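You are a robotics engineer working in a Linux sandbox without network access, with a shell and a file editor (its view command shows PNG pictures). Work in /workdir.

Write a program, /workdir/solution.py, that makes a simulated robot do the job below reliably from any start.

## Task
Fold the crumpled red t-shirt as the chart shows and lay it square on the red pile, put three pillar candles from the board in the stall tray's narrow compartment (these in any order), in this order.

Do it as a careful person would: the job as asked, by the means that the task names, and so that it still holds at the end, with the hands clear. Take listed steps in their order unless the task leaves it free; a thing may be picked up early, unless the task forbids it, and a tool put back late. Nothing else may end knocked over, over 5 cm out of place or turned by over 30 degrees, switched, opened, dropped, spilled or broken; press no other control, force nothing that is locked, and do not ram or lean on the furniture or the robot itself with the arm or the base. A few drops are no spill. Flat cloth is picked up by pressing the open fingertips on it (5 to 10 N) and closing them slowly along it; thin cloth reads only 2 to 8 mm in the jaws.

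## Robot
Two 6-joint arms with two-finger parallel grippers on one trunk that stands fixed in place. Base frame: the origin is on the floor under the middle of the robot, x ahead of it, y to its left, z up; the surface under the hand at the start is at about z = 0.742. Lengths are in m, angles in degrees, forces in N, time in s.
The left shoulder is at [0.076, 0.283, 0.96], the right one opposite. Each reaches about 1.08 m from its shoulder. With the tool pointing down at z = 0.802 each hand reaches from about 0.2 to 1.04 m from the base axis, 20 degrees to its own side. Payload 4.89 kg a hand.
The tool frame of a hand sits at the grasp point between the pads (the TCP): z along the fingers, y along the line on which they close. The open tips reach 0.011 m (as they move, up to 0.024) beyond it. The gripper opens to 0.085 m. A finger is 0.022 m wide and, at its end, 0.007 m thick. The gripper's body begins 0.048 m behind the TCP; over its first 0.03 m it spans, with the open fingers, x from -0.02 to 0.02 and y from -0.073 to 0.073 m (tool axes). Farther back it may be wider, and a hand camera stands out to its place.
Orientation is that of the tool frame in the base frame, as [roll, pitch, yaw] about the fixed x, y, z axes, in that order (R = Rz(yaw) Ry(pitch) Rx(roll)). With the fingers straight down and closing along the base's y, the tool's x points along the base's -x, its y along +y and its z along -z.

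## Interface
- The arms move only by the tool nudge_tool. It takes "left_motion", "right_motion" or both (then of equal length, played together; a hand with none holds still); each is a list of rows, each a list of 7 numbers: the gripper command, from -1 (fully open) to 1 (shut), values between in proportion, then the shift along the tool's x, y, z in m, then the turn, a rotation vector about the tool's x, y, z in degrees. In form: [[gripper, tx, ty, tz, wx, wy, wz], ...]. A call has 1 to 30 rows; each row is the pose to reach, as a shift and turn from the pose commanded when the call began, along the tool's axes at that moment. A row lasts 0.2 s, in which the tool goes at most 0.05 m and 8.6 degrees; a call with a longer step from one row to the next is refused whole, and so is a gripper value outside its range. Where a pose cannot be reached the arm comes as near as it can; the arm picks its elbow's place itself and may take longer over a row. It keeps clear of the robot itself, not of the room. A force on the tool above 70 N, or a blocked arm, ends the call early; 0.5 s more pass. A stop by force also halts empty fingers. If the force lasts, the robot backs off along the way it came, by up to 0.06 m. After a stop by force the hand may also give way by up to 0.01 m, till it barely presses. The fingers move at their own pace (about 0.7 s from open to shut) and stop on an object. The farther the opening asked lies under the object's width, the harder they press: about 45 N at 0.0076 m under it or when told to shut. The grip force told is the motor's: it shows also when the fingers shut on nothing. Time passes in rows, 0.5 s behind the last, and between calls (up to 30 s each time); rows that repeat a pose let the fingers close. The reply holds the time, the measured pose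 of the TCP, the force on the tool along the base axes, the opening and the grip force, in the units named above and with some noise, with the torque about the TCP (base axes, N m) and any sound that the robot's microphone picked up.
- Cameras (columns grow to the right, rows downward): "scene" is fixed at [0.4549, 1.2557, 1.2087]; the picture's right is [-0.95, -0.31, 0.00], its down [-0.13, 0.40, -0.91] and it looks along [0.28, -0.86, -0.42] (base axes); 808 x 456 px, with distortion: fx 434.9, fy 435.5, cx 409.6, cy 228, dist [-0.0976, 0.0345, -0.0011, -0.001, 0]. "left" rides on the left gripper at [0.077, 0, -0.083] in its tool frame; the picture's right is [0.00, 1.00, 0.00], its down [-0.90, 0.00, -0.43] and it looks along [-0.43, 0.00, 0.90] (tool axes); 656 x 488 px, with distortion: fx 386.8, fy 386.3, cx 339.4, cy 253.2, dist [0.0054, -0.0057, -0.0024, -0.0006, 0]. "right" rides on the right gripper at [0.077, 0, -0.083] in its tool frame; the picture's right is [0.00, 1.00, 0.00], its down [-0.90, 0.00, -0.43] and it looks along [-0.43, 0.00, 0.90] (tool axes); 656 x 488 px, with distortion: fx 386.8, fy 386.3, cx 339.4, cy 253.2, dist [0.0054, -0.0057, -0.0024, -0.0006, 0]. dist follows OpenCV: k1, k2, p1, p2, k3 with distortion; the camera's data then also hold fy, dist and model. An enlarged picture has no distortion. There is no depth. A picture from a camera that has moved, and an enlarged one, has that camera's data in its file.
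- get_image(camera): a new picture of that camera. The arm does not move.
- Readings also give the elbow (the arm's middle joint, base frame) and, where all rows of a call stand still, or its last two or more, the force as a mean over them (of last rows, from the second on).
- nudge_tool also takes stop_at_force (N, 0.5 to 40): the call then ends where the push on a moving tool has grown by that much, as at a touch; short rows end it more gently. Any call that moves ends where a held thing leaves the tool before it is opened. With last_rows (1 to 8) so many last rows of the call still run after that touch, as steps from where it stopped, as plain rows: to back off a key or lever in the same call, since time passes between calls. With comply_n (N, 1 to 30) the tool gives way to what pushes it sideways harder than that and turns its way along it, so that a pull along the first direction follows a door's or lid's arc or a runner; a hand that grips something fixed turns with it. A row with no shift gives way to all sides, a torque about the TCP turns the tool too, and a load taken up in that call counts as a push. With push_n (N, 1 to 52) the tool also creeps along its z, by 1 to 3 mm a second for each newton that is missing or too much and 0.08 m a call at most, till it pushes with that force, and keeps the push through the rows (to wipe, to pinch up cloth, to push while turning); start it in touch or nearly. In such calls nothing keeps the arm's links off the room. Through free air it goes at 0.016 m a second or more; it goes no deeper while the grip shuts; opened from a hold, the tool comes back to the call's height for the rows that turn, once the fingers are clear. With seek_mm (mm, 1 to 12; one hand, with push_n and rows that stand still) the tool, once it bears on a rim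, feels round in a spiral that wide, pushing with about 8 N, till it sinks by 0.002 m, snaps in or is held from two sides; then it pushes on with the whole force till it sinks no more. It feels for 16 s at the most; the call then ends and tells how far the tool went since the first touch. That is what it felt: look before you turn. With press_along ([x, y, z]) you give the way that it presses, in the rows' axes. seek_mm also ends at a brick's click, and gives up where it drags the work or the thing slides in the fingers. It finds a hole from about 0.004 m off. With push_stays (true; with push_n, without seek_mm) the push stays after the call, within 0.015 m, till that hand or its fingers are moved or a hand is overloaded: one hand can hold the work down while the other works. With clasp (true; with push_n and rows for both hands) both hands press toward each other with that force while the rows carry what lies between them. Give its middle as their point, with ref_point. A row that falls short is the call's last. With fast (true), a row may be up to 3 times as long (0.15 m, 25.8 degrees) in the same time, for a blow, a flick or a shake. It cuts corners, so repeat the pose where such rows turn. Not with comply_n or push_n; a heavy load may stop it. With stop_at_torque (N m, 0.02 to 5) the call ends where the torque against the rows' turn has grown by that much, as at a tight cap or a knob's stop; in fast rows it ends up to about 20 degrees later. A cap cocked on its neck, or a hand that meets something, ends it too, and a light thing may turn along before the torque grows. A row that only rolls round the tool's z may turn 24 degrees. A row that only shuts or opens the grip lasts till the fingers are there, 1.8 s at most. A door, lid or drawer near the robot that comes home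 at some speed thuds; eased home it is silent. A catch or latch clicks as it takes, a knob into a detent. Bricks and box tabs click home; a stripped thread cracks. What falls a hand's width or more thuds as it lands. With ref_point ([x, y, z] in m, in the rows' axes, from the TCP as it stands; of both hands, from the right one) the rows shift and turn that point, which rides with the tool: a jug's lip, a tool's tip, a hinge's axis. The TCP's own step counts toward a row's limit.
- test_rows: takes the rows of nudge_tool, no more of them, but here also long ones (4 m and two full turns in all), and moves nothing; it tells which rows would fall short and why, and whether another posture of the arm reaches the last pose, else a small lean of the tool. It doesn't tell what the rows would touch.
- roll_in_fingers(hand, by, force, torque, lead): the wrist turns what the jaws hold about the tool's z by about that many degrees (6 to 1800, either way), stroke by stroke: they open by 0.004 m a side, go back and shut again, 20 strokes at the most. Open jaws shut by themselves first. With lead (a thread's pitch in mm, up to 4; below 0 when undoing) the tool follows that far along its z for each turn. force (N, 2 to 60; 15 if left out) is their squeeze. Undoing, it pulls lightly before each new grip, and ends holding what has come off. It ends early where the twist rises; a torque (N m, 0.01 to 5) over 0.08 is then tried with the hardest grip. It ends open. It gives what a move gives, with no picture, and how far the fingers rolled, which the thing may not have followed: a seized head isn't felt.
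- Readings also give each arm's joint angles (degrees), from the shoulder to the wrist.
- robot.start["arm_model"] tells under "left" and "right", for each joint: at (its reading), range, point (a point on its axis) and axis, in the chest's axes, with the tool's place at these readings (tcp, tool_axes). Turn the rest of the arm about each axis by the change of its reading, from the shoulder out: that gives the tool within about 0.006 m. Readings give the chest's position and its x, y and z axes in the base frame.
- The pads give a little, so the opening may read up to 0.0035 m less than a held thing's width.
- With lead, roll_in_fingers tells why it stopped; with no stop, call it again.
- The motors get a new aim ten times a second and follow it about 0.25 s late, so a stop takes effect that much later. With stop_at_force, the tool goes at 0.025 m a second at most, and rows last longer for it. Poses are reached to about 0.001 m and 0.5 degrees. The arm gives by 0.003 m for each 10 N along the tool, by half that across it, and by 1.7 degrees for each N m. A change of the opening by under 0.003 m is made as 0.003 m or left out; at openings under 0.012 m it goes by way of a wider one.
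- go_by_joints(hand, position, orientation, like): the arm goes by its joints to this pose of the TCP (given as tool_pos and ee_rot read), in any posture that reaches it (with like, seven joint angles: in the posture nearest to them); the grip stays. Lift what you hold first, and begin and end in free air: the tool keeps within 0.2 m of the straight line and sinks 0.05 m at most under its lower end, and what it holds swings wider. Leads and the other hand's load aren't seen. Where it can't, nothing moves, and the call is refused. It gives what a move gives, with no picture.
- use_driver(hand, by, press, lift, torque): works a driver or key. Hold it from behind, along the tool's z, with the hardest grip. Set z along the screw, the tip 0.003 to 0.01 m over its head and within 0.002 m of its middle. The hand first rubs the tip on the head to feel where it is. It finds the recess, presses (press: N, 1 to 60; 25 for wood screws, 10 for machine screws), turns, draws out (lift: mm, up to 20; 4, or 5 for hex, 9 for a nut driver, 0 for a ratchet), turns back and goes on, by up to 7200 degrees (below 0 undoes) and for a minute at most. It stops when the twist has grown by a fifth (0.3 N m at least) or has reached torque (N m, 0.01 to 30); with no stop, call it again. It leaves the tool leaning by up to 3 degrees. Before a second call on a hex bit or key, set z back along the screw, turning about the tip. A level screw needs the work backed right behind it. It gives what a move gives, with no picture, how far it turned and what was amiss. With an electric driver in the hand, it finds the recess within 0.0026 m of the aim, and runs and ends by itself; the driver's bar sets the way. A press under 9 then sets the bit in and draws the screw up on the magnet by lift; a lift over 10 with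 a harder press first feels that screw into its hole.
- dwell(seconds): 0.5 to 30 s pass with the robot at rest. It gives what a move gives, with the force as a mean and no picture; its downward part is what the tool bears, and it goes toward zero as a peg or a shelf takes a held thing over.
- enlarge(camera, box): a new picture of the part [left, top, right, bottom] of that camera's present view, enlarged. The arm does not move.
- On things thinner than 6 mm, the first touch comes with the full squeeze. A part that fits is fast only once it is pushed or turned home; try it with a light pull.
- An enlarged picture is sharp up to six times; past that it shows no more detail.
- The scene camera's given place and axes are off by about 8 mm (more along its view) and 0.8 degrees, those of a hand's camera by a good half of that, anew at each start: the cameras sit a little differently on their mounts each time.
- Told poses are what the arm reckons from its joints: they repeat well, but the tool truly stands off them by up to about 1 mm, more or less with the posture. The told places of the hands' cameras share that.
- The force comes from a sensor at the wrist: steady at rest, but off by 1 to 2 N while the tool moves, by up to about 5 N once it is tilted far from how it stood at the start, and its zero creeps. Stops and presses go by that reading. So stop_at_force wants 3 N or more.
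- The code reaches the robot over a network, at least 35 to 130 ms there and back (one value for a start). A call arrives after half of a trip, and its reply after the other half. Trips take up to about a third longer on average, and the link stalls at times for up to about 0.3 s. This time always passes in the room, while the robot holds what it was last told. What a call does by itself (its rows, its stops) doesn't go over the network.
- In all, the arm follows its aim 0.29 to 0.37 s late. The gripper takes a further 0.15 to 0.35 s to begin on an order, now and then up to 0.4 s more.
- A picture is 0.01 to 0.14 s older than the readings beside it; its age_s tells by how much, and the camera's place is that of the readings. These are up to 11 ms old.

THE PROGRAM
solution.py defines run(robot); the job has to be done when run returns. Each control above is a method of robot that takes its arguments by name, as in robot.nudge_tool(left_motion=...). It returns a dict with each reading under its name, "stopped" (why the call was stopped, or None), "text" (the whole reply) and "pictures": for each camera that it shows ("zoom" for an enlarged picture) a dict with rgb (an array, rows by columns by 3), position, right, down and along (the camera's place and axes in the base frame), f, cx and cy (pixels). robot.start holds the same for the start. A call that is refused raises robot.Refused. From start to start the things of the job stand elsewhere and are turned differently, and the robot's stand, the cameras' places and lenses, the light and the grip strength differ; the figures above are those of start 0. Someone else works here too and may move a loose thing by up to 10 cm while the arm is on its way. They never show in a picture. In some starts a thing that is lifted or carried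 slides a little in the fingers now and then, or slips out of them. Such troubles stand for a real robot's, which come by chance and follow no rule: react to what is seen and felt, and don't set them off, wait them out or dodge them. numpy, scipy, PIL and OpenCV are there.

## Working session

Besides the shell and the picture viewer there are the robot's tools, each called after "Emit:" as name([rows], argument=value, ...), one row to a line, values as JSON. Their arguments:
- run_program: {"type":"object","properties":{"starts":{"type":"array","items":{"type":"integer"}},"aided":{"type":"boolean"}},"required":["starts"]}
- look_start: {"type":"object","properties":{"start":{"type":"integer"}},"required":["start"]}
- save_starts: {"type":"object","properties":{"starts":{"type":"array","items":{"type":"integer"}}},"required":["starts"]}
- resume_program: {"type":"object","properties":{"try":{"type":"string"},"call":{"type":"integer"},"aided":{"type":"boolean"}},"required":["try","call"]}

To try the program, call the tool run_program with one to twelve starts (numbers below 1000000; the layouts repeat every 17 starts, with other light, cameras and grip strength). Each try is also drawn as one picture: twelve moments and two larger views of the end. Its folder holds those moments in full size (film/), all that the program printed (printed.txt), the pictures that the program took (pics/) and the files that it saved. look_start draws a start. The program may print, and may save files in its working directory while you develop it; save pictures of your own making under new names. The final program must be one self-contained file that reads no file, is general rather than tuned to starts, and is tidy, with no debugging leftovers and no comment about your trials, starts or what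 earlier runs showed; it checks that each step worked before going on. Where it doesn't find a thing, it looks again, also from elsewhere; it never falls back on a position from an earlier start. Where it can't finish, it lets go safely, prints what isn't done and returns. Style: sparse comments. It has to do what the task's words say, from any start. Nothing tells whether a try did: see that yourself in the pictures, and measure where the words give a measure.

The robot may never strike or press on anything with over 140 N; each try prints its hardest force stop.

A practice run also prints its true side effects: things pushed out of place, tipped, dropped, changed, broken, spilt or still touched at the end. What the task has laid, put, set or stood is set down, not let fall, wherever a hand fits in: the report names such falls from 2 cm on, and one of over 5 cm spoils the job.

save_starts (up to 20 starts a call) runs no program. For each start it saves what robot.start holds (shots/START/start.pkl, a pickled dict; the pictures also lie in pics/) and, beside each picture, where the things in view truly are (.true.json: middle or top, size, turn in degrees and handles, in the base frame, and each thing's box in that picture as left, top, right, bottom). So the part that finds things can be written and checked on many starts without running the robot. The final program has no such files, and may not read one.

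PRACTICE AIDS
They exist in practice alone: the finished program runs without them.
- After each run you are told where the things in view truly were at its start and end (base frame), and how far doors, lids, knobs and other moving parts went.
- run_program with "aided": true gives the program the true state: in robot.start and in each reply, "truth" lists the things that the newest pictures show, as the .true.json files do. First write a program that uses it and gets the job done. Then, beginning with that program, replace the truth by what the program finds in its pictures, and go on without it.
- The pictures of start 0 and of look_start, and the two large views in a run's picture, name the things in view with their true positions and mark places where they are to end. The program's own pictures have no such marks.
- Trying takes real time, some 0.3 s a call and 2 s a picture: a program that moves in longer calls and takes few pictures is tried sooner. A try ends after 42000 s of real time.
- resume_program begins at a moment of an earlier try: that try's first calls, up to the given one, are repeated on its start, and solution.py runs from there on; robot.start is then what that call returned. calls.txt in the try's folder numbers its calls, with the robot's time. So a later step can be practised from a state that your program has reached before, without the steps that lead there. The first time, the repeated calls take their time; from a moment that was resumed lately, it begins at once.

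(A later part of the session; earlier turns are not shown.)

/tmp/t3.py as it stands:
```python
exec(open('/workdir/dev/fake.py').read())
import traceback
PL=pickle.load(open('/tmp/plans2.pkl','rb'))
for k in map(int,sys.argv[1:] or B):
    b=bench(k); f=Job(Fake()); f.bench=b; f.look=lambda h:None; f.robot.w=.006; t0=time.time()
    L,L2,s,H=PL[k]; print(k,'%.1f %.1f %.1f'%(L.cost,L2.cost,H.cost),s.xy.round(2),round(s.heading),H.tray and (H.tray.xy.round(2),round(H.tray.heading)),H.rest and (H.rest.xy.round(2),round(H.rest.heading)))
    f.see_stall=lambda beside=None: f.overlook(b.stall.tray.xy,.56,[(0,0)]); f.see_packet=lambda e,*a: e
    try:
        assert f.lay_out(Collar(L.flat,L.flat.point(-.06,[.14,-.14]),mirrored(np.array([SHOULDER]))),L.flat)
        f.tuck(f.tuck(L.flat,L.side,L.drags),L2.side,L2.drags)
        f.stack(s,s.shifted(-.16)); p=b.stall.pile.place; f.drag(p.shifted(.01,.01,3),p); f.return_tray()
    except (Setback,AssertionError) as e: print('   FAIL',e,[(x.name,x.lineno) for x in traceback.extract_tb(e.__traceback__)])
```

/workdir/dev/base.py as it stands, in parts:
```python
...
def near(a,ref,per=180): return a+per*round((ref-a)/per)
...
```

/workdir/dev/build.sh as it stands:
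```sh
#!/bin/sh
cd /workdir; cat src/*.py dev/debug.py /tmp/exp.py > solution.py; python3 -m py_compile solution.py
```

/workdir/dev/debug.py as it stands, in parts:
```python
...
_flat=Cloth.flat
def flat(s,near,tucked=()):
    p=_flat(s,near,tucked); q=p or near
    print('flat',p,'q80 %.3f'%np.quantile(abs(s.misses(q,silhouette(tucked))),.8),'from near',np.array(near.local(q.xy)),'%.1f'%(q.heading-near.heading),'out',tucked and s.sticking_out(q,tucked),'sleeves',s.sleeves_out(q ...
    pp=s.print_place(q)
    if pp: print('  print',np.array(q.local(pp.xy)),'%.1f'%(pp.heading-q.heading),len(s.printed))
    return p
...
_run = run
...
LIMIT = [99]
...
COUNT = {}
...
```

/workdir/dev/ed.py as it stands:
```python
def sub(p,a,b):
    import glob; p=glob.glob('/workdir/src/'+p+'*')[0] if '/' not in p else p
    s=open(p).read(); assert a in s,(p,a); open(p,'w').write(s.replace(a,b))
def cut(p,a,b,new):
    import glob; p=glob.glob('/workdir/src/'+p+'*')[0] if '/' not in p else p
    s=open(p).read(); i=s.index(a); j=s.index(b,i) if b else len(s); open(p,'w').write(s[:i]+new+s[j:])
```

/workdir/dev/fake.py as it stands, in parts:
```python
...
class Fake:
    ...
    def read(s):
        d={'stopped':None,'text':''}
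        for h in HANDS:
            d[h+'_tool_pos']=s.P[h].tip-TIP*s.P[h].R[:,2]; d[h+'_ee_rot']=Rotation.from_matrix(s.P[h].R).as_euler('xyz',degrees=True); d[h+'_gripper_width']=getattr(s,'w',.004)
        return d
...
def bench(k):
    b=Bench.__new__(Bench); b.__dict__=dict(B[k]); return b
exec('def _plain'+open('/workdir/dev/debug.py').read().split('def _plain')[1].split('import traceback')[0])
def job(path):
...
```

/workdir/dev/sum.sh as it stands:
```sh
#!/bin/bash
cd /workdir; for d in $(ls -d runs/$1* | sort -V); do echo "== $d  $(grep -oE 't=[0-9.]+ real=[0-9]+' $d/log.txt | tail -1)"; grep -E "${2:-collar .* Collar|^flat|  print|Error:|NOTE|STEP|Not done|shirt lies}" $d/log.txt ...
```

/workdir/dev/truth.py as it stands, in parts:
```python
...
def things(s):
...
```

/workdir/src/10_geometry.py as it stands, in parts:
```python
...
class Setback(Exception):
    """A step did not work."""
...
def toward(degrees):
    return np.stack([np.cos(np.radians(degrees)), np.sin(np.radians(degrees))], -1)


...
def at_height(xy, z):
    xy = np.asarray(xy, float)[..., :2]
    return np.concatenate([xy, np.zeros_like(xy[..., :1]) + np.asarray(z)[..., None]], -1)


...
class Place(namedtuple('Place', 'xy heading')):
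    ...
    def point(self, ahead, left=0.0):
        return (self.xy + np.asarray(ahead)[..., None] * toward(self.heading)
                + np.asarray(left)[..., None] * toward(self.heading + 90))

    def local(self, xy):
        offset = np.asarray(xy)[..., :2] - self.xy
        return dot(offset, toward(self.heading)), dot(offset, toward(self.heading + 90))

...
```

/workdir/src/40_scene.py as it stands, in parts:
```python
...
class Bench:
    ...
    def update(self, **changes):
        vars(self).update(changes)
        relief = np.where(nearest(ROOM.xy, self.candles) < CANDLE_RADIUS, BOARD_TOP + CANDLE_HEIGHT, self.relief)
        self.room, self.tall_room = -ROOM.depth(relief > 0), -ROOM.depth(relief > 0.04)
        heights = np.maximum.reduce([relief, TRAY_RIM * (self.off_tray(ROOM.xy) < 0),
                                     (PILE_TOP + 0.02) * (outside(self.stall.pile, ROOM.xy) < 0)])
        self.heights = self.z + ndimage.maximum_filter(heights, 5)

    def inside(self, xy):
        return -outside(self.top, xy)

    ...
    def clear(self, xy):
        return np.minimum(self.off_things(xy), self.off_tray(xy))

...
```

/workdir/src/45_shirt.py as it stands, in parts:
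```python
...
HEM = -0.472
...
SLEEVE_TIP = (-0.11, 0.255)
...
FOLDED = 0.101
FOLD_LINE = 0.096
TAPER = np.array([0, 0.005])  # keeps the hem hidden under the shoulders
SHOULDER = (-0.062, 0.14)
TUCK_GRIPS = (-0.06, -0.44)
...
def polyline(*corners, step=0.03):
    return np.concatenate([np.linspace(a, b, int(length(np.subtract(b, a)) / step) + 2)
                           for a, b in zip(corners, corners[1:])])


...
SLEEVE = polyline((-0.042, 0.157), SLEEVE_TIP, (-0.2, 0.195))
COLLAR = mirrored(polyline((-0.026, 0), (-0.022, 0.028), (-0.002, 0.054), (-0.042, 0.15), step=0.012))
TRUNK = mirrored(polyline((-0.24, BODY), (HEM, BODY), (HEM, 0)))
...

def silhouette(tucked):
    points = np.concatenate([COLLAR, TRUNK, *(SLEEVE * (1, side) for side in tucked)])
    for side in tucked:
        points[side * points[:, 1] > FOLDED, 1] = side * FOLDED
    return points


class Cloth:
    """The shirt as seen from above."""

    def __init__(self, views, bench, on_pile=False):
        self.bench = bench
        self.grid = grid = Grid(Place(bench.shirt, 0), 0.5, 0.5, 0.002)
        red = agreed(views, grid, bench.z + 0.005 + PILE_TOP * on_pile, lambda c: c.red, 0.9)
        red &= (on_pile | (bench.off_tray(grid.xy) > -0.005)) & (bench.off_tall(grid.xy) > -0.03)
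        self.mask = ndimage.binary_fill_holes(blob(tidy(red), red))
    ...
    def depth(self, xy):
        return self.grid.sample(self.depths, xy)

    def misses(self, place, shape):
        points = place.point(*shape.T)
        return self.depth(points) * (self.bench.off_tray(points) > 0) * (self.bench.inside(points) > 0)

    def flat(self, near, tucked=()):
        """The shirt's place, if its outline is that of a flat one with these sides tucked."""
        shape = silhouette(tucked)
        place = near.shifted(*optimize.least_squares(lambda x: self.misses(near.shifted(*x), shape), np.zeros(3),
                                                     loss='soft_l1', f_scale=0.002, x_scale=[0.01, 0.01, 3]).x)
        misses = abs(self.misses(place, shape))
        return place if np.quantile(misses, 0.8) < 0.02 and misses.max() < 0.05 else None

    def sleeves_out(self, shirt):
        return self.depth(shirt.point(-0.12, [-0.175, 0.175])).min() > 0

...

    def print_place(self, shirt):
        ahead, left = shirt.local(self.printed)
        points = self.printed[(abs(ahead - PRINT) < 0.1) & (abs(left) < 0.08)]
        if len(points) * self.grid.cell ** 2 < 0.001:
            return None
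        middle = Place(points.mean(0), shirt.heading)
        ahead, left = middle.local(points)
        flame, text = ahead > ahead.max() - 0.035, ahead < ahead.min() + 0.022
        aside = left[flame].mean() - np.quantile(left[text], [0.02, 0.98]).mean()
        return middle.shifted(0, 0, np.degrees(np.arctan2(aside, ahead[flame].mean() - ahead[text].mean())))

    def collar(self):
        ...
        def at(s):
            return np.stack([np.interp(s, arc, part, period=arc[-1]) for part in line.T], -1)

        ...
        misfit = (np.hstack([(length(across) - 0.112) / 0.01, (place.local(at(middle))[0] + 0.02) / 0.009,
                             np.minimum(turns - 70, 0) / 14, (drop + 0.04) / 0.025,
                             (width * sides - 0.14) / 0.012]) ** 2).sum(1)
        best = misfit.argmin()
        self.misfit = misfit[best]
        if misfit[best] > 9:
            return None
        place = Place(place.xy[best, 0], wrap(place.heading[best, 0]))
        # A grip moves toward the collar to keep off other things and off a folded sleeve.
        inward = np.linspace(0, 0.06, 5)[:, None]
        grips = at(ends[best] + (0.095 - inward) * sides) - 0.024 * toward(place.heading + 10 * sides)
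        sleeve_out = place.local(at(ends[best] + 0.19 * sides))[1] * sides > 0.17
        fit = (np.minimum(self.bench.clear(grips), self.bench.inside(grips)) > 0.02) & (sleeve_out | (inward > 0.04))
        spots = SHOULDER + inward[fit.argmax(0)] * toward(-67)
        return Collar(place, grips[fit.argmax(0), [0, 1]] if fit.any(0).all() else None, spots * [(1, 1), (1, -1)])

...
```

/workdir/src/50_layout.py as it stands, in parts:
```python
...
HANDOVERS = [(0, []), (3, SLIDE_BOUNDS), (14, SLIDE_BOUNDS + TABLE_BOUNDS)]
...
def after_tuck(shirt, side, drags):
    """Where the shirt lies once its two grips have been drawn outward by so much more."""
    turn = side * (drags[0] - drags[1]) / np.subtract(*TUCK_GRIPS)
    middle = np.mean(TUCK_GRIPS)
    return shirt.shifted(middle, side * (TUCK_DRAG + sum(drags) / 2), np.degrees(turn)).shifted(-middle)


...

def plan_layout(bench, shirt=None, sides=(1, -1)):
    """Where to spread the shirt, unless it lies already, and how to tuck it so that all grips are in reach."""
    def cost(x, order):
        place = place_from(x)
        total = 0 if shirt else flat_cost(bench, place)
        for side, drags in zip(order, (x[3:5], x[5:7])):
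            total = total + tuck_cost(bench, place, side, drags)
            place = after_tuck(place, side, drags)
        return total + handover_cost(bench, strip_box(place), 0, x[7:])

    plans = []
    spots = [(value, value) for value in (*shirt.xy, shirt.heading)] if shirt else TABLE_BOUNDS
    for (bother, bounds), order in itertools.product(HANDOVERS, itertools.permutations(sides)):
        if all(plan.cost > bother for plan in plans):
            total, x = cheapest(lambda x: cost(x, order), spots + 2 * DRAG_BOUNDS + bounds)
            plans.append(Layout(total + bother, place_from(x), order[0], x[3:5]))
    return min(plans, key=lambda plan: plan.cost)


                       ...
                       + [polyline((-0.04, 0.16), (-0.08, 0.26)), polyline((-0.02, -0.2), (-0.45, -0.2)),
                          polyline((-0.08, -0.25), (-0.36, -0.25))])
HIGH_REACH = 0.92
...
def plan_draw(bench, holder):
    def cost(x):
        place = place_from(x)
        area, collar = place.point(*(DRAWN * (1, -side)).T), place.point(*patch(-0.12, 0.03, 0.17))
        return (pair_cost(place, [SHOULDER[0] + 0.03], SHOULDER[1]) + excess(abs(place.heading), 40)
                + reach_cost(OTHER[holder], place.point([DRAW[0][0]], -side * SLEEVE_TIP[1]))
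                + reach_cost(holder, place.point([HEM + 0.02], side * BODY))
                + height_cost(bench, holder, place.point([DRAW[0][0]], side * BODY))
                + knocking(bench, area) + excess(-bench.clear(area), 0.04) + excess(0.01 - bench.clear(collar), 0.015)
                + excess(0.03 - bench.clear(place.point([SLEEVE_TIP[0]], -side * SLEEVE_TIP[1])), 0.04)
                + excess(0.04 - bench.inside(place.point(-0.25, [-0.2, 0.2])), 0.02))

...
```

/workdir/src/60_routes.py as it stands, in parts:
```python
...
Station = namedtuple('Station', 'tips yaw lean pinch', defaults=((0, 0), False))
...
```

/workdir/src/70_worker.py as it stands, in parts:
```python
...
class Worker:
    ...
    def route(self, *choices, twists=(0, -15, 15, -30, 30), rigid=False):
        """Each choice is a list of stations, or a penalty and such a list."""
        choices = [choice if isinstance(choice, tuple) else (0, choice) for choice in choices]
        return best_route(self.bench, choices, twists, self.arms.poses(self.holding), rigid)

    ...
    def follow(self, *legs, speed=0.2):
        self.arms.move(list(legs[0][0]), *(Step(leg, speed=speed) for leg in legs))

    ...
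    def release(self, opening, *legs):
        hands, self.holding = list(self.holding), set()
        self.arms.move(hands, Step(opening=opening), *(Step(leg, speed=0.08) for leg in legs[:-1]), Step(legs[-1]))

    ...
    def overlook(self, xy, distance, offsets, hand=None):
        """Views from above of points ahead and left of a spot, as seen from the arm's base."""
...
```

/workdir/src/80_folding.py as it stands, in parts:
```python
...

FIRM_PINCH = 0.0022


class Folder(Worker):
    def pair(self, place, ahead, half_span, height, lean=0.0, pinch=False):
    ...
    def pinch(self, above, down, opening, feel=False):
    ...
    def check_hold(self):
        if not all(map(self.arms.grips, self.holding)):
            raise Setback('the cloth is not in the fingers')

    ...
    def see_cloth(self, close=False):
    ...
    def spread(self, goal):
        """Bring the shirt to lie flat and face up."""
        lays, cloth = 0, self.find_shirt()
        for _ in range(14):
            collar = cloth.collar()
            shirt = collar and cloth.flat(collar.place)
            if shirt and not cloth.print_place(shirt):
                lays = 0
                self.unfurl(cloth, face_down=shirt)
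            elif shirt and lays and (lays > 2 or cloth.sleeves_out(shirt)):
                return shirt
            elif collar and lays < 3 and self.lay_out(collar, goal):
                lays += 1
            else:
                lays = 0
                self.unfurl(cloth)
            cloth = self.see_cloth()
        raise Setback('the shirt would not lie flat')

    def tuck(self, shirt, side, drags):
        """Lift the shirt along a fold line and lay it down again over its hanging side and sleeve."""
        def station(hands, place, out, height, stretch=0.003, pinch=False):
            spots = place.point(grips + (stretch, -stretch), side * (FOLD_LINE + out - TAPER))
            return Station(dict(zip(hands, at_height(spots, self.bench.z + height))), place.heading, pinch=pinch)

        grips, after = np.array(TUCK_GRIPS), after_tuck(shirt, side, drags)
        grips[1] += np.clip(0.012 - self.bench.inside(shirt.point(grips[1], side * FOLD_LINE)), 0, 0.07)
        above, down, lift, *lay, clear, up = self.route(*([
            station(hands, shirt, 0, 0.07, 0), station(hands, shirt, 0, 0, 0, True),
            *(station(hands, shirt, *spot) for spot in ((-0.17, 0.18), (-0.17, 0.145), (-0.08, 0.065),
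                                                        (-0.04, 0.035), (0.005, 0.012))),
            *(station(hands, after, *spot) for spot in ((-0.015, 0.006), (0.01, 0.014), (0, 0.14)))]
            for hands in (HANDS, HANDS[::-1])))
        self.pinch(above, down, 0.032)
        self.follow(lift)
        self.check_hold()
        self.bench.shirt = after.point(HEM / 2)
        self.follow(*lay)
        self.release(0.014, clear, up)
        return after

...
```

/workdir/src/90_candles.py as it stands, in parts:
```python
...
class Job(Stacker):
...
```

View /tmp/a.png

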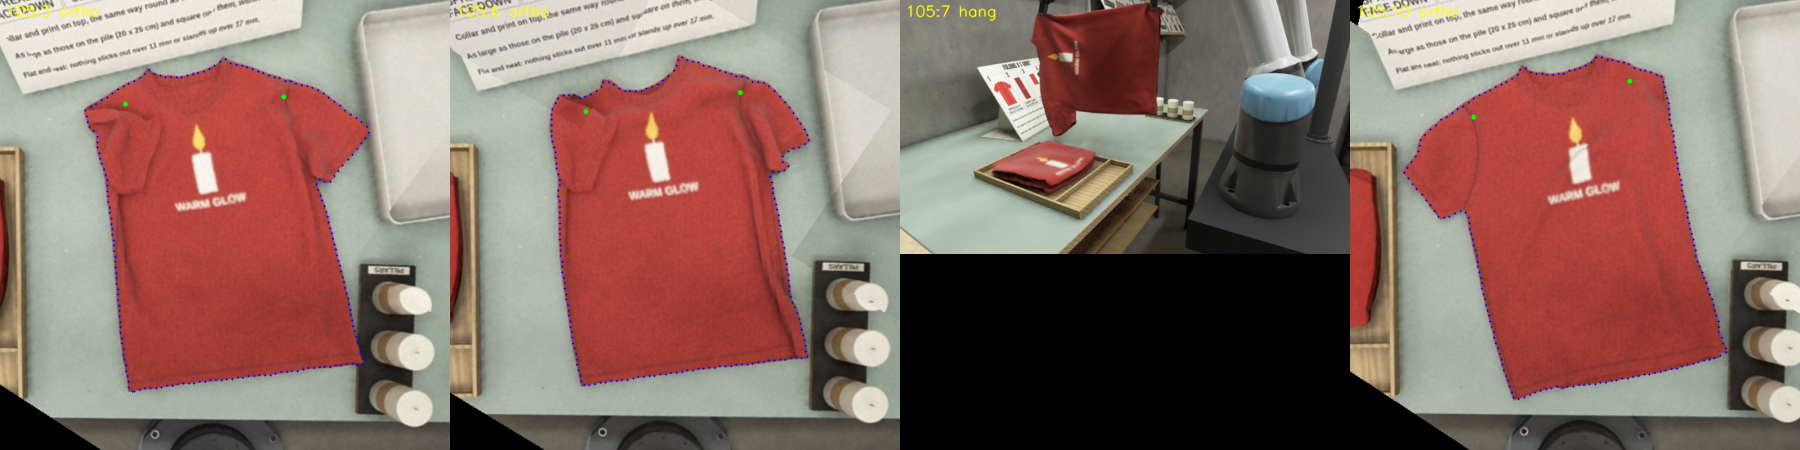

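```bash
cd /workdir && python3 - <<'E'
exec(open('dev/ed.py').read())
cut('45',"        # A grip moves toward","        spots = SHOULDER","""        # A grip moves toward the collar to keep off other things.
        inward = np.linspace(0, 0.06, 5)[:, None]
        grips = at(ends[best] + (0.095 - inward) * sides) - 0.024 * toward(place.heading + 10 * sides)
        fit = np.minimum(self.bench.clear(grips), self.bench.inside(grips)) > 0.02
""")
cut('45',"def silhouette","class Cloth","""def silhouette(tucked, untidy):
    points = np.concatenate([COLLAR, TRUNK, *(SLEEVE * (1, side) for side in tucked)])
    for side in tucked:
        points[side * points[:, 1] > FOLDED, 1] = side * FOLDED
    for side in untidy:
        points = points[side * points[:, 1] < 0.08]
    return points


""")
sub('45',"def flat(self, near, tucked=()):","def flat(self, near, tucked=(), untidy=()):")
sub('45',"silhouette(tucked)\n        place","silhouette(tucked, untidy)\n        place")
cut('45',"    def sleeves_out","    def print_place","""    def neat(self, shirt, side, tucked):
        \"\"\"Whether nothing sticks out at a tucked side, or the sleeve lies open at another.\"\"\"
        if not tucked:
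            return self.depth(shirt.point(-0.12, side * 0.18)) > 0
        ahead, left = shirt.local(self.outline)
        return np.max([ahead, HEM - 0.015 - ahead, side * left - FOLDED], 0)[side * left > 0].max() < 0.016

    def untidy_sides(self, near, tucked):
        for untidy in ([], [tucked[-1]], [-tucked[-1]], [1, -1]):
            shirt = self.flat(near, tucked, untidy)
            if shirt and self.print_place(shirt) and all(self.neat(shirt, side, side in tucked)
                                                         for side in (1, -1) if side not in untidy):
                return shirt, untidy
        raise Setback('the shirt does not lie flat')

""")
sub('50',"def plan_layout(bench, shirt=None, sides=(1, -1)):","def plan_layout(bench, shirt=None, orders=((1, -1), (-1, 1))):")
sub('50',"itertools.product(HANDOVERS, itertools.permutations(sides))","itertools.product(HANDOVERS, orders)")
sub('50',"polyline((-0.08, -0.25), (-0.36, -0.25))","polyline((-0.08, -0.22), (-0.36, -0.22))")
sub('50',"-side * SLEEVE_TIP[1])), 0.04)","-side * SLEEVE_TIP[1])), 0.02)")
sub('80',"elif shirt and lays and (lays > 2 or cloth.sleeves_out(shirt)):\n                return shirt","elif shirt and lays:\n                return shirt, [side for side in (1, -1) if not cloth.neat(shirt, side, False)]")
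sub('80','"""Bring the shirt to lie flat and face up."""','"""Bring the shirt to lie flat and face up; tell where, and which sleeves are not open."""')
cut('80',"    def tuck(",None,'''    def tuck(self, shirt, side, drags, high):
        """Lift the shirt along a fold line and lay it down again over its hanging side and sleeve.

        A high lift also lets the other side drop open.
        """
        def station(hands, place, out, height, stretch=0.003, pinch=False):
            spots = place.point(grips + (stretch, -stretch), side * (FOLD_LINE + out - TAPER))
            return Station(dict(zip(hands, at_height(spots, self.bench.z + height))), place.heading, pinch=pinch)

        grips, after = np.array(TUCK_GRIPS), after_tuck(shirt, side, drags)
        grips[1] += np.clip(0.012 - self.bench.inside(shirt.point(grips[1], side * FOLD_LINE)), 0, 0.07)
        lifts = [(60 * high, [])] + high * [(0, [(-0.25, 0.4), (-0.37, 0.37)]), (20, [(-0.25, 0.4), (-0.3, 0.33)])]
        above, down, lift, *lay, clear, up = self.route(*((penalty, [
            station(hands, shirt, 0, 0.07, 0), station(hands, shirt, 0, 0, 0, True),
            *(station(hands, shirt, *spot) for spot in swing_out + TUCK),
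            *(station(hands, after, *spot) for spot in ((-0.015, 0.006), (0.01, 0.014), (0, 0.14)))])
            for hands in (HANDS, HANDS[::-1]) for penalty, swing_out in lifts))
        self.pinch(above, down, 0.032)
        self.follow(lift)
        self.check_hold()
        self.bench.shirt = after.point(HEM / 2)
        self.follow(*lay)
        self.release(0.014, clear, up)
        return after

    def fold_sides(self):
        (shirt, untidy), tucked = self.spread(plan_layout(self.bench).flat), []
        for _ in range(7):
            if untidy:
                plan, tucked = plan_layout(self.bench, shirt, [(-untidy[0], untidy[0])]), []
            else:
                plan = plan_layout(self.bench, shirt, itertools.permutations({1, -1} - set(tucked)))
            expected = self.tuck(shirt, plan.side, plan.drags, bool(untidy))
            tucked.append(plan.side)
            cloth, caught = self.see_cloth(), untidy[1:]
            shirt, untidy = cloth.untidy_sides(expected, tucked)
            untidy = untidy or caught
            if len(tucked) == 2 and not untidy:
                return shirt, cloth.print_place(shirt)
        raise Setback('the sides did not fold neatly')
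''')
sub('80',"FIRM_PINCH = 0.0022\n","FIRM_PINCH = 0.0022\n# The way of the hands that tuck a side: outward from its fold line, and height.\nTUCK = [(-0.17, 0.18), (-0.17, 0.145), (-0.08, 0.065), (-0.04, 0.035), (0.005, 0.012)]\n")
cut('/workdir/dev/debug.py',"def flat(s","    pp=","""def flat(s,near,tucked=(),untidy=()):
    p=_flat(s,near,tucked,untidy); q=p or near; m=abs(s.misses(q,silhouette(tucked,untidy))); a,l=q.local(s.outline)
    print('flat',p and (p.xy,round(p.heading)),tucked,untidy,'q80 %.3f max %.3f'%(np.quantile(m,.8),m.max()),'off',np.array(near.local(q.xy)),'%.1f'%(q.heading-near.heading),'ext',np.array([a.max(),a.min(),l.max(),l.min()]),[int(s.neat(q,k,k in tucked)) for k in (1,-1)])
""")
sub('/tmp/t3.py',"f.tuck(f.tuck(L.flat,L.side,L.drags),L2.side,L2.drags)","q=f.tuck(L.flat,L.side,L.drags,True); f.overlook(b.shirt,.6,[(-.14,0),(.12,0)]); f.tuck(q,L2.side,L2.drags,False)")
sub('/tmp/t3.py',"        q=f.tuck","        f.overlook(b.shirt,.6,[(-.14,0),(.12,0)]); q=f.tuck")
E
V=1 python3 /tmp/t3.py 0 2 8 14 | cut -c1-220
```

```text
0 33.6 22.4 21.4 [0.97 0.31] -4 (array([0.67, 0.5 ]), -33) (array([0.87, 0.22]), -30)
   lay_out 2.9s l: [0.94 0.47] yaw 80 leans [0, 0, 10, 10, 10, 30, 30, 30, 20] r: [0.89 0.2 ] yaw 50 leans [30, 30, 40, 40, 20, 28, 36, 36, 36]
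   tuck 9.1s l: [0.9  0.24] yaw -10 leans [0, 0, 0, 0, 0, 0, 0, 0, 0, 0] r: [0.52 0.31] yaw -205 leans [32, 30, 57, 57, 42, 36, 32, 30, 30, 40]
   tuck 4.8s l: [0.91 0.38] yaw -4 leans [0, 0, 0, 0, 0, 0, 0, 0, 0, 0] r: [0.53 0.41] yaw -4 leans [60, 30, 40, 32, 32, 32, 32, 32, 36, 45]
   SLACK -0.015 [(array([0.91, 0.38, 0.74]), array([ 6.67,  0.74,  0.05,  0.  , -0.  , 10.81]), np.float64(0.06543744934133144)), (array([0.53, 0.41, 0.75]), array([ 59.32,   0.8 ,  -0.  ,  14.47, -26.57,  60.02]), np.fl
   SLACK -0.015 [(array([0.91, 0.38, 0.74]), array([ 6.67,  0.74,  0.05,  0.  , -0.  , 10.81]), np.float64(0.06543744934133144)), (array([0.53, 0.41, 0.75]), array([ 59.32,   0.8 ,  -0.  ,  14.47, -26.57,  60.02]), np.fl
   SLACK -0.015 [(array([0.91, 0.38, 0.74]), array([ 6.67,  0.74,  0.05,  0.  , -0.  , 10.81]), np.float64(0.06543744934133144)), (array([0.53, 0.41, 0.75]), array([ 59.32,   0.8 ,  -0.  ,  14.47, -26.57,  60.02]), np.fl
   SLACK -0.054 [(array([0.91, 0.36, 0.77]), array([4.73, 0.74, 0.08, 0.  , 0.  , 8.87]), np.float64(0.06271437645468547)), (array([0.53, 0.38, 0.78]), array([ 54.78,   0.73,   0.01,  24.29, -12.63,  56.19]), np.float64(
   carry 3.1s l: [0.74 0.41] yaw -94 leans [0, 0, 0, 0, 0, 0, 0, 0, 20, 30, 30, 30, 20] r: [0.73 0.26] yaw 86 leans [20, 20, 28, 22, 10, 10, 10, 10, 14, 22, 22, 22, 14]
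   slide_tray 0.0s l: [0.65 0.74] yaw 78 leans [0, 0, 0, 0]
   carry 3.2s l: [0.62 0.28] yaw -133 leans [0, 0, 0, 0, 0, 10, 10, 10, 20, 30, 30, 30, 20] r: [0.52 0.17] yaw 47 leans [10, 10, 10, 20, 30, 51, 41, 32, 36, 42, 50, 50, 42]
   drag 0.0s l: [0.76 0.42] yaw -28 leans [0, 0, 0, 0]
   slide_tray 0.0s l: [0.58 0.52] yaw 59 leans [0, 0, 0, 0]
2 6.2 4.4 3.8 [ 1.02 -0.22] -8 (array([0.78, 0.1 ]), -13) None
   lay_out 2.8s l: [ 0.98 -0.05] yaw -36 leans [30, 30, 40, 20, 10, 32, 32, 32, 32] r: [ 0.95 -0.33] yaw 84 leans [0, 0, 10, 10, 10, 30, 30, 30, 20]
   tuck 9.2s r: [ 0.95 -0.28] yaw -6 leans [0, 0, 42, 57, 28, 22, 14, 14, 14, 14, 14, 14] l: [ 0.58 -0.24] yaw -171 leans [32, 30, 10, 10, 10, 10, 10, 14, 14, 14, 14, 22]
   tuck 2.9s r: [ 0.97 -0.15] yaw -8 leans [10, 10, 10, 10, 10, 10, 10, 20, 20, 20] l: [ 0.59 -0.1 ] yaw -8 leans [14, 10, 22, 22, 14, 14, 14, 14, 14, 14]
   slide_tray 0.0s l: [0.7  0.24] yaw 79 leans [0, 0, 0, 0]
   carry 4.7s l: [ 0.81 -0.11] yaw -98 leans [10, 10, 22, 22, 22, 30, 20, 20, 30, 40, 40, 40, 30] r: [ 0.78 -0.27] yaw 82 leans [0, 0, 0, 0, 14, 28, 22, 22, 32, 41, 41, 41, 32]
   drag 0.0s l: [0.82 0.09] yaw -10 leans [0, 0, 0, 0]
   slide_tray 0.0s l: [0.61 0.14] yaw 77 leans [0, 0, 0, 0]
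8 20.1 18.0 17.5 [0.86 0.34] -5 (array([0.56, 0.54]), -20) (array([0.57, 0.28]), -20)
   lay_out 3.6s l: [0.84 0.53] yaw 80 leans [0, 0, 0, 0, 0, 30, 30, 30, 20] r: [0.79 0.25] yaw 65 leans [20, 20, 32, 30, 22, 22, 32, 32, 22]
   tuck 5.1s l: [0.8  0.29] yaw -10 leans [0, 0, 0, 0, 0, 0, 0, 0, 0, 0] r: [0.42 0.36] yaw -190 leans [14, 0, 45, 41, 32, 22, 22, 22, 22, 22]
   tuck 2.8s l: [0.81 0.41] yaw -5 leans [0, 0, 0, 0, 0, 0, 0, 0, 0, 0] r: [0.43 0.44] yaw 10 leans [20, 10, 22, 22, 22, 22, 22, 22, 32, 32]
   carry 2.7s l: [0.64 0.44] yaw -95 leans [0, 0, 0, 0, 0, 0, 0, 0, 10, 20, 20, 22, 14] r: [0.63 0.29] yaw 85 leans [0, 0, 20, 20, 10, 10, 10, 10, 14, 22, 22, 22, 14]
   slide_tray 0.0s l: [0.44 0.82] yaw 82 leans [0, 0, 0, 0]
   carry 4.1s l: [0.5  0.38] yaw -110 leans [0, 0, 0, 0, 0, 0, 0, 0, 10, 20, 20, 20, 10] r: [0.45 0.24] yaw 70 leans [10, 10, 10, 20, 30, 50, 40, 40, 32, 28, 28, 22, 30]
   drag 0.0s l: [0.61 0.53] yaw -18 leans [0, 0, 0, 0]
   slide_tray 0.0s l: [0.4 0.6] yaw 70 leans [0, 0, 0, 0]
14 17.5 11.2 5.1 [ 1.07 -0.17] -6 (array([0.83, 0.14]), -14) None
   lay_out 2.4s l: [1.01 0.02] yaw -30 leans [30, 30, 40, 20, 10, 32, 32, 32, 32] r: [ 1.01 -0.26] yaw 75 leans [32, 30, 22, 14, 14, 22, 22, 22, 22]
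   tuck 8.2s r: [ 1.01 -0.22] yaw -0 leans [20, 20, 58, 58, 32, 32, 22, 22, 22, 22, 22, 22] l: [ 0.65 -0.21] yaw -0 leans [14, 10, 10, 10, 10, 10, 10, 10, 10, 10, 20, 20]
   tuck 2.7s r: [ 1.02 -0.1 ] yaw 11 leans [30, 30, 20, 20, 20, 20, 30, 30, 30, 30] l: [ 0.66 -0.08] yaw -4 leans [0, 0, 20, 20, 10, 10, 10, 10, 10, 10]
   slide_tray 0.0s l: [0.75 0.35] yaw 70 leans [0, 0, 0, 0]
   carry 3.6s l: [ 0.86 -0.07] yaw -96 leans [14, 10, 22, 22, 30, 30, 30, 20, 30, 40, 40, 40, 30] r: [ 0.84 -0.23] yaw 84 leans [0, 0, 0, 14, 28, 42, 36, 22, 32, 41, 41, 41, 32]
   drag 0.0s l: [0.87 0.13] yaw -8 leans [0, 0, 0, 0]
   slide_tray 0.0s l: [0.65 0.17] yaw 79 leans [0, 0, 0, 0]
```

```bash
cd /workdir && cat > /tmp/exp.py <<'E'
def main(robot):
    LIMIT[0]=3; COUNT.update(unfurl=3,tuck=4,stack=1)
    def no(s): raise RuntimeError('would take off pile')
    Job.take_off_pile=no
    _run(robot)
E
dev/build.sh
```

```text
(no output)
```

Emit:
run_program(starts=[120,123,126,128])

```text
start 120: the program ran to its end; ended at 294 s after 103 calls; force stops 0; side effects: none; picture: runs/055_start120/film.png
truly, at the start (base frame, m): red t-shirt middle [0.905, -0.288, 0.757], its own corners (two of the hem, then the upper outer ends) [[0.886, -0.367, 0.736], [0.795, -0.22, 0.736], [0.925, -0.222, 0.736], [0.92, -0.308, 0.735]], the middle of its top edge [0.926, -0.219, 0.736], 19% lying open; pillar candle middle [0.529, -0.227, 0.777], turned 27.0 degrees; stall tray's narrow compartment top [0.476, 0.395, 0.736], turned -85.0 degrees; pillar candle middle [0.562, -0.291, 0.777], turned 27.0 degrees; pillar candle middle [0.595, -0.355, 0.777], turned 27.0 degrees; board middle [0.566, -0.3, 0.735], turned 27.0 degrees
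truly, at the end (base frame, m): red t-shirt middle [0.586, -0.117, 0.743], its own corners (two of the hem, then the upper outer ends) [[0.66, 0.059, 0.732], [0.425, 0.049, 0.735], [0.595, -0.043, 0.731], [0.718, -0.297, 0.742]], the middle of its top edge [0.692, -0.235, 0.761], 37% lying open; pillar candle middle [0.529, -0.227, 0.777], turned 27.0 degrees; stall tray's narrow compartment top [0.476, 0.395, 0.736], turned -85.0 degrees; pillar candle middle [0.562, -0.291, 0.777], turned 27.0 degrees; pillar candle middle [0.595, -0.355, 0.777], turned 27.0 degrees

start 123: the program ran to its end; ended at 573 s after 220 calls; force stops 0; side effects: none; picture: runs/055_start123/film.png
truly, at the start (base frame, m): red t-shirt middle [0.774, -0.27, 0.765], its own corners (two of the hem, then the upper outer ends) [[0.757, -0.349, 0.743], [0.664, -0.204, 0.743], [0.793, -0.203, 0.743], [0.789, -0.289, 0.743]], the middle of its top edge [0.794, -0.201, 0.744], 19% lying open; pillar candle middle [0.454, -0.189, 0.784], turned 118.0 degrees; stall tray's narrow compartment top [0.548, 0.491, 0.744], turned -109.0 degrees; pillar candle middle [0.518, -0.155, 0.784], turned 118.0 degrees; pillar candle middle [0.391, -0.223, 0.784], turned 118.0 degrees; board middle [0.463, -0.184, 0.742], turned 118.0 degrees; plastic tray middle [0.756, -0.285, 0.756], turned -84.0 degrees; folded red t-shirt middle [0.713, 0.434, 0.775], turned -108.0 degrees
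truly, at the end (base frame, m): red t-shirt middle [0.704, 0.436, 0.798], its own corners (two of the hem, then the upper outer ends) [[0.857, 0.486, 0.792], [0.805, 0.354, 0.794], [0.766, 0.435, 0.793], [0.715, 0.43, 0.795]], the middle of its top edge [0.809, 0.405, 0.801], 28% lying open; pillar candle middle [0.57, 0.563, 0.781], turned 96.0 degrees; pillar candle middle [0.548, 0.49, 0.781], turned 163.0 degrees; pillar candle middle [0.523, 0.42, 0.781], turned -174.0 degrees; folded red t-shirt middle [0.713, 0.433, 0.775], turned -109.0 degrees; stall tray middle [0.684, 0.444, 0.749], turned -110.0 degrees; folded red t-shirt middle [0.718, 0.426, 0.754], turned -110.0 degrees

start 126: the program ran to its end; ended at 388 s after 135 calls; force stops 0; side effects: none; picture: runs/055_start126/film.png
truly, at the start (base frame, m): red t-shirt middle [0.937, -0.35, 0.757], its own corners (two of the hem, then the upper outer ends) [[0.923, -0.43, 0.736], [0.824, -0.288, 0.736], [0.953, -0.282, 0.736], [0.953, -0.369, 0.735]], the middle of its top edge [0.954, -0.28, 0.736], 19% lying open; pillar candle middle [0.617, -0.376, 0.777], turned 42.0 degrees; stall tray's narrow compartment top [0.433, 0.257, 0.736], turned -81.0 degrees; pillar candle middle [0.568, -0.322, 0.777], turned 42.0 degrees; pillar candle middle [0.519, -0.269, 0.777], turned 42.0 degrees; folded red t-shirt middle [0.606, 0.284, 0.768], turned -80.0 degrees; folded red t-shirt middle [0.613, 0.288, 0.747], turned -82.0 degrees; stall tray middle [0.575, 0.28, 0.741], turned -81.0 degrees; board middle [0.575, -0.33, 0.735], turned 42.0 degrees; folding chart middle [1.049, 0.05, 0.863], turned -81.0 degrees
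truly, at the end (base frame, m): red t-shirt middle [0.675, -0.03, 0.739], its own corners (two of the hem, then the upper outer ends) [[0.504, -0.243, 0.739], [0.405, 0.093, 0.737], [0.72, 0.176, 0.755], [0.824, -0.213, 0.732]], the middle of its top edge [0.782, 0.017, 0.732], 69% lying open; pillar candle middle [0.617, -0.376, 0.777], turned 42.0 degrees; stall tray's narrow compartment top [0.433, 0.257, 0.736], turned -81.0 degrees; pillar candle middle [0.568, -0.322, 0.777], turned 42.0 degrees; pillar candle middle [0.519, -0.269, 0.777], turned 42.0 degrees

start 128: the program ran to its end; ended at 252 s after 87 calls; force stops 0; side effects: none; picture: runs/055_start128/film.png
truly, at the start (base frame, m): red t-shirt middle [0.926, -0.652, 0.77], its own corners (two of the hem, then the upper outer ends) [[0.885, -0.722, 0.749], [0.841, -0.555, 0.749], [0.965, -0.594, 0.749], [0.935, -0.675, 0.749]], the middle of its top edge [0.967, -0.592, 0.749], 19% lying open; pillar candle middle [0.564, -0.476, 0.79], turned -170.0 degrees; stall tray's narrow compartment top [0.705, 0.175, 0.75], turned -100.0 degrees; pillar candle middle [0.552, -0.405, 0.79], turned -170.0 degrees; pillar candle middle [0.576, -0.547, 0.79], turned -170.0 degrees; board middle [0.562, -0.466, 0.748], turned -170.0 degrees
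truly, at the end (base frame, m): red t-shirt middle [0.862, 0.139, 0.803], its own corners (two of the hem, then the upper outer ends) [[1.022, 0.221, 0.8], [0.984, 0.056, 0.807], [0.918, 0.149, 0.797], [0.904, 0.132, 0.801]], the middle of its top edge [0.956, 0.124, 0.807], 31% lying open; pillar candle middle [0.564, -0.476, 0.79], turned -170.0 degrees; stall tray's narrow compartment top [0.705, 0.175, 0.75], turned -100.0 degrees; pillar candle middle [0.552, -0.405, 0.79], turned -170.0 degrees; pillar candle middle [0.576, -0.547, 0.79], turned -170.0 degrees; folded red t-shirt middle [0.877, 0.143, 0.781], turned -100.0 degrees
```

```bash
cd /workdir; W=150 dev/sum.sh 055 '^flat|Error:|NOTE|STEP|Not done|shirt lies|out of reach'; ASP=1 python3 dev/sheet.py 055 8 240 ortho
```

```text
== runs/055_start120  t=293.5 real=2203
STEP unfurl call 21 t=45.3
STEP draw call 35 t=84.3 right Place(xy=([ 0.826, -0.004]), heading=(-12.992))
flat None () () q80 0.009 max 0.215 off [0. 0.] 0.0 ext [ 0.001 -0.353  0.139 -0.259] [0, 1]
STEP lay_out call 43 t=108.2 Place(xy=([0.881, 0.041]), heading=(1.196))
STEP unfurl call 58 t=153.0
STEP draw call 70 t=199.5 right Place(xy=([ 0.826, -0.004]), heading=(-12.992))
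STEP unfurl call 83 t=230.0
STEP draw call 95 t=270.9 left Place(xy=([ 0.795, -0.031]), heading=(-4.623e-09))
STEP unfurl call 103 t=293.5
RuntimeError: enough unfurl
== runs/055_start123  t=573.3 real=3523
STEP unfurl call 21 t=46.4
STEP draw call 35 t=85.7 right Place(xy=([0.832, 0.01 ]), heading=(-27.003))
flat None () () q80 0.012 max 0.219 off [0. 0.] 0.0 ext [ 0.001 -0.383  0.239 -0.232] [1, 1]
STEP lay_out call 43 t=110.8 Place(xy=([0.875, 0.017]), heading=(-15.935))
STEP unfurl call 54 t=142.9
STEP draw call 68 t=187.7 left Place(xy=([0.776, 0.119]), heading=(23.348))
flat None () () q80 0.036 max 0.269 off [0. 0.] 0.0 ext [ 0.001 -0.347  0.231 -0.171] [1, 0]
STEP lay_out call 76 t=209.8 Place(xy=([0.875, 0.017]), heading=(-15.935))
flat (([0.88 , 0.057]), -12) () () q80 0.015 max 0.026 off [0.014 0.001] -7.4 ext [-0.006 -0.467  0.182 -0.197] [0, 1]
STEP unfurl call 87 t=243.0
STEP draw call 99 t=288.7 right Place(xy=([0.832, 0.01 ]), heading=(-27.003))
flat None () () q80 0.010 max 0.206 off [0. 0.] 0.0 ext [ 0.001 -0.388  0.246 -0.244] [1, 1]
STEP lay_out call 107 t=310.6 Place(xy=([0.875, 0.017]), heading=(-15.935))
flat (([0.879, 0.017]), -14) () () q80 0.011 max 0.019 off [ 0.005 -0.002] 0.0 ext [-0.004 -0.478  0.233 -0.245] [1, 1]
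STEP tuck call 118 t=344.9 Place(xy=([0.879, 0.017]), heading=(-14.317)) 1 False
flat (([0.892, 0.051]), -12) [1] [] q80 0.007 max 0.016 off [0.004 0.007] 1.9 ext [ 0.002 -0.477  0.103 -0.258] [1, 1]
STEP tuck call 129 t=378.4 Place(xy=([0.892, 0.051]), heading=(-12.412)) -1 False
flat (([0.884, 0.005]), -14) [1, -1] [] q80 0.006 max 0.009 off [0.002 0.003] -1.3 ext [-0.    -0.482  0.104 -0.104] [1, 1]
STEP stack call 140 t=412.4 Place(xy=([0.884, 0.005]), heading=(-14.087)) Place(xy=([0.729, 0.041]), heading=(-14.520))
STEP slide_tray call 142 t=415.5 Place(xy=([0.64 , 0.358]), heading=(-20.959))
STEP carry call 151 t=431.7 Place(xy=([0.663, 0.06 ]), heading=(-14.087)) Place(xy=([0.668, 0.349]), heading=(-21.222)) 0.047
STEP square_up call 159 t=459.0
STEP drag call 161 t=464.8 Place(xy=([0.653, 0.363]), heading=(-17.795)) Place(xy=([0.668, 0.349]), heading=(-21.099))
STEP slide_tray call 168 t=478.2 Place(xy=([0.685, 0.445]), heading=(-18.699))
STEP stock_candles call 177 t=491.9
The shirt lies folded on the pile and three candles stand in the narrow compartment.
== runs/055_start126  t=387.9 real=3458
STEP unfurl call 21 t=40.0
STEP draw call 35 t=79.7 right Place(xy=([ 0.841, -0.016]), heading=(-12.618))
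STEP unfurl call 43 t=104.3
STEP draw call 56 t=144.6 left Place(xy=([ 0.764, -0.068]), heading=(3.447))
flat None () () q80 0.063 max 0.198 off [0. 0.] 0.0 ext [ 0.012 -0.409  0.133 -0.247] [0, 1]
STEP lay_out call 65 t=175.0 Place(xy=([ 0.883, -0.033]), heading=(2.538))
flat None () () q80 0.046 max 0.086 off [0. 0.] 0.0 ext [ 0.003 -0.473  0.203 -0.216] [0, 1]
STEP lay_out call 76 t=208.8 Place(xy=([ 0.883, -0.033]), heading=(2.538))
flat None () () q80 0.022 max 0.060 off [0. 0.] 0.0 ext [ 0.013 -0.432  0.221 -0.2  ] [0, 1]
STEP lay_out call 87 t=241.4 Place(xy=([ 0.883, -0.033]), heading=(2.538))
flat None () () q80 0.048 max 0.081 off [0. 0.] 0.0 ext [ 0.008 -0.443  0.219 -0.218] [0, 1]
STEP unfurl call 98 t=276.8
STEP draw call 112 t=320.9 left Place(xy=([ 0.764, -0.068]), heading=(3.447))
flat None () () q80 0.013 max 0.100 off [0. 0.] 0.0 ext [ 0.001 -0.3    0.232 -0.195] [1, 0]
STEP lay_out call 120 t=345.7 Place(xy=([ 0.883, -0.033]), heading=(2.538))
STEP unfurl call 135 t=387.9
RuntimeError: enough unfurl
== runs/055_start128  t=251.7 real=1656
STEP unfurl call 21 t=43.2
STEP draw call 34 t=85.2 right Place(xy=([ 0.787, -0.243]), heading=(56.209))
flat None () () q80 0.009 max 0.177 off [0. 0.] 0.0 ext [ 0.001 -0.425  0.221 -0.214] [1, 1]
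STEP lay_out call 42 t=111.2 Place(xy=([ 0.986, -0.247]), heading=(-12.361))
flat (([ 0.986, -0.247]), -10) () () q80 0.015 max 0.030 off [0.005 0.003] -2.3 ext [-0.001 -0.473  0.22  -0.216] [1, 1]
STEP tuck call 53 t=148.5 Place(xy=([ 0.986, -0.247]), heading=(-10.251)) -1 False
flat (([ 0.982, -0.291]), -11) [-1] [] q80 0.011 max 0.031 off [0.003 0.002] 1.0 ext [-0.003 -0.481  0.249 -0.104] [1, 1]
STEP tuck call 64 t=178.9 Place(xy=([ 0.982, -0.291]), heading=(-11.257)) 1 False
flat (([ 0.994, -0.261]), -10) [-1, 1] [] q80 0.005 max 0.013 off [0.007 0.002] 1.3 ext [-0.001 -0.487  0.107 -0.103] [1, 1]
STEP stack call 75 t=212.2 Place(xy=([ 0.994, -0.261]), heading=(-10.485)) Place(xy=([ 0.831, -0.233]), heading=(-7.483))
STEP carry call 77 t=216.0 Place(xy=([ 0.77, -0.22]), heading=(-10.485)) Place(xy=([0.873, 0.14 ]), heading=(-11.156)) 0.047
STEP square_up call 85 t=246.7
NOTE the folded shirt is not neat ['place_shirt', 'traced', 'stack', 'traced', 'square_up', 'see_packet'] t=251.7
RuntimeError: would take off pile
```

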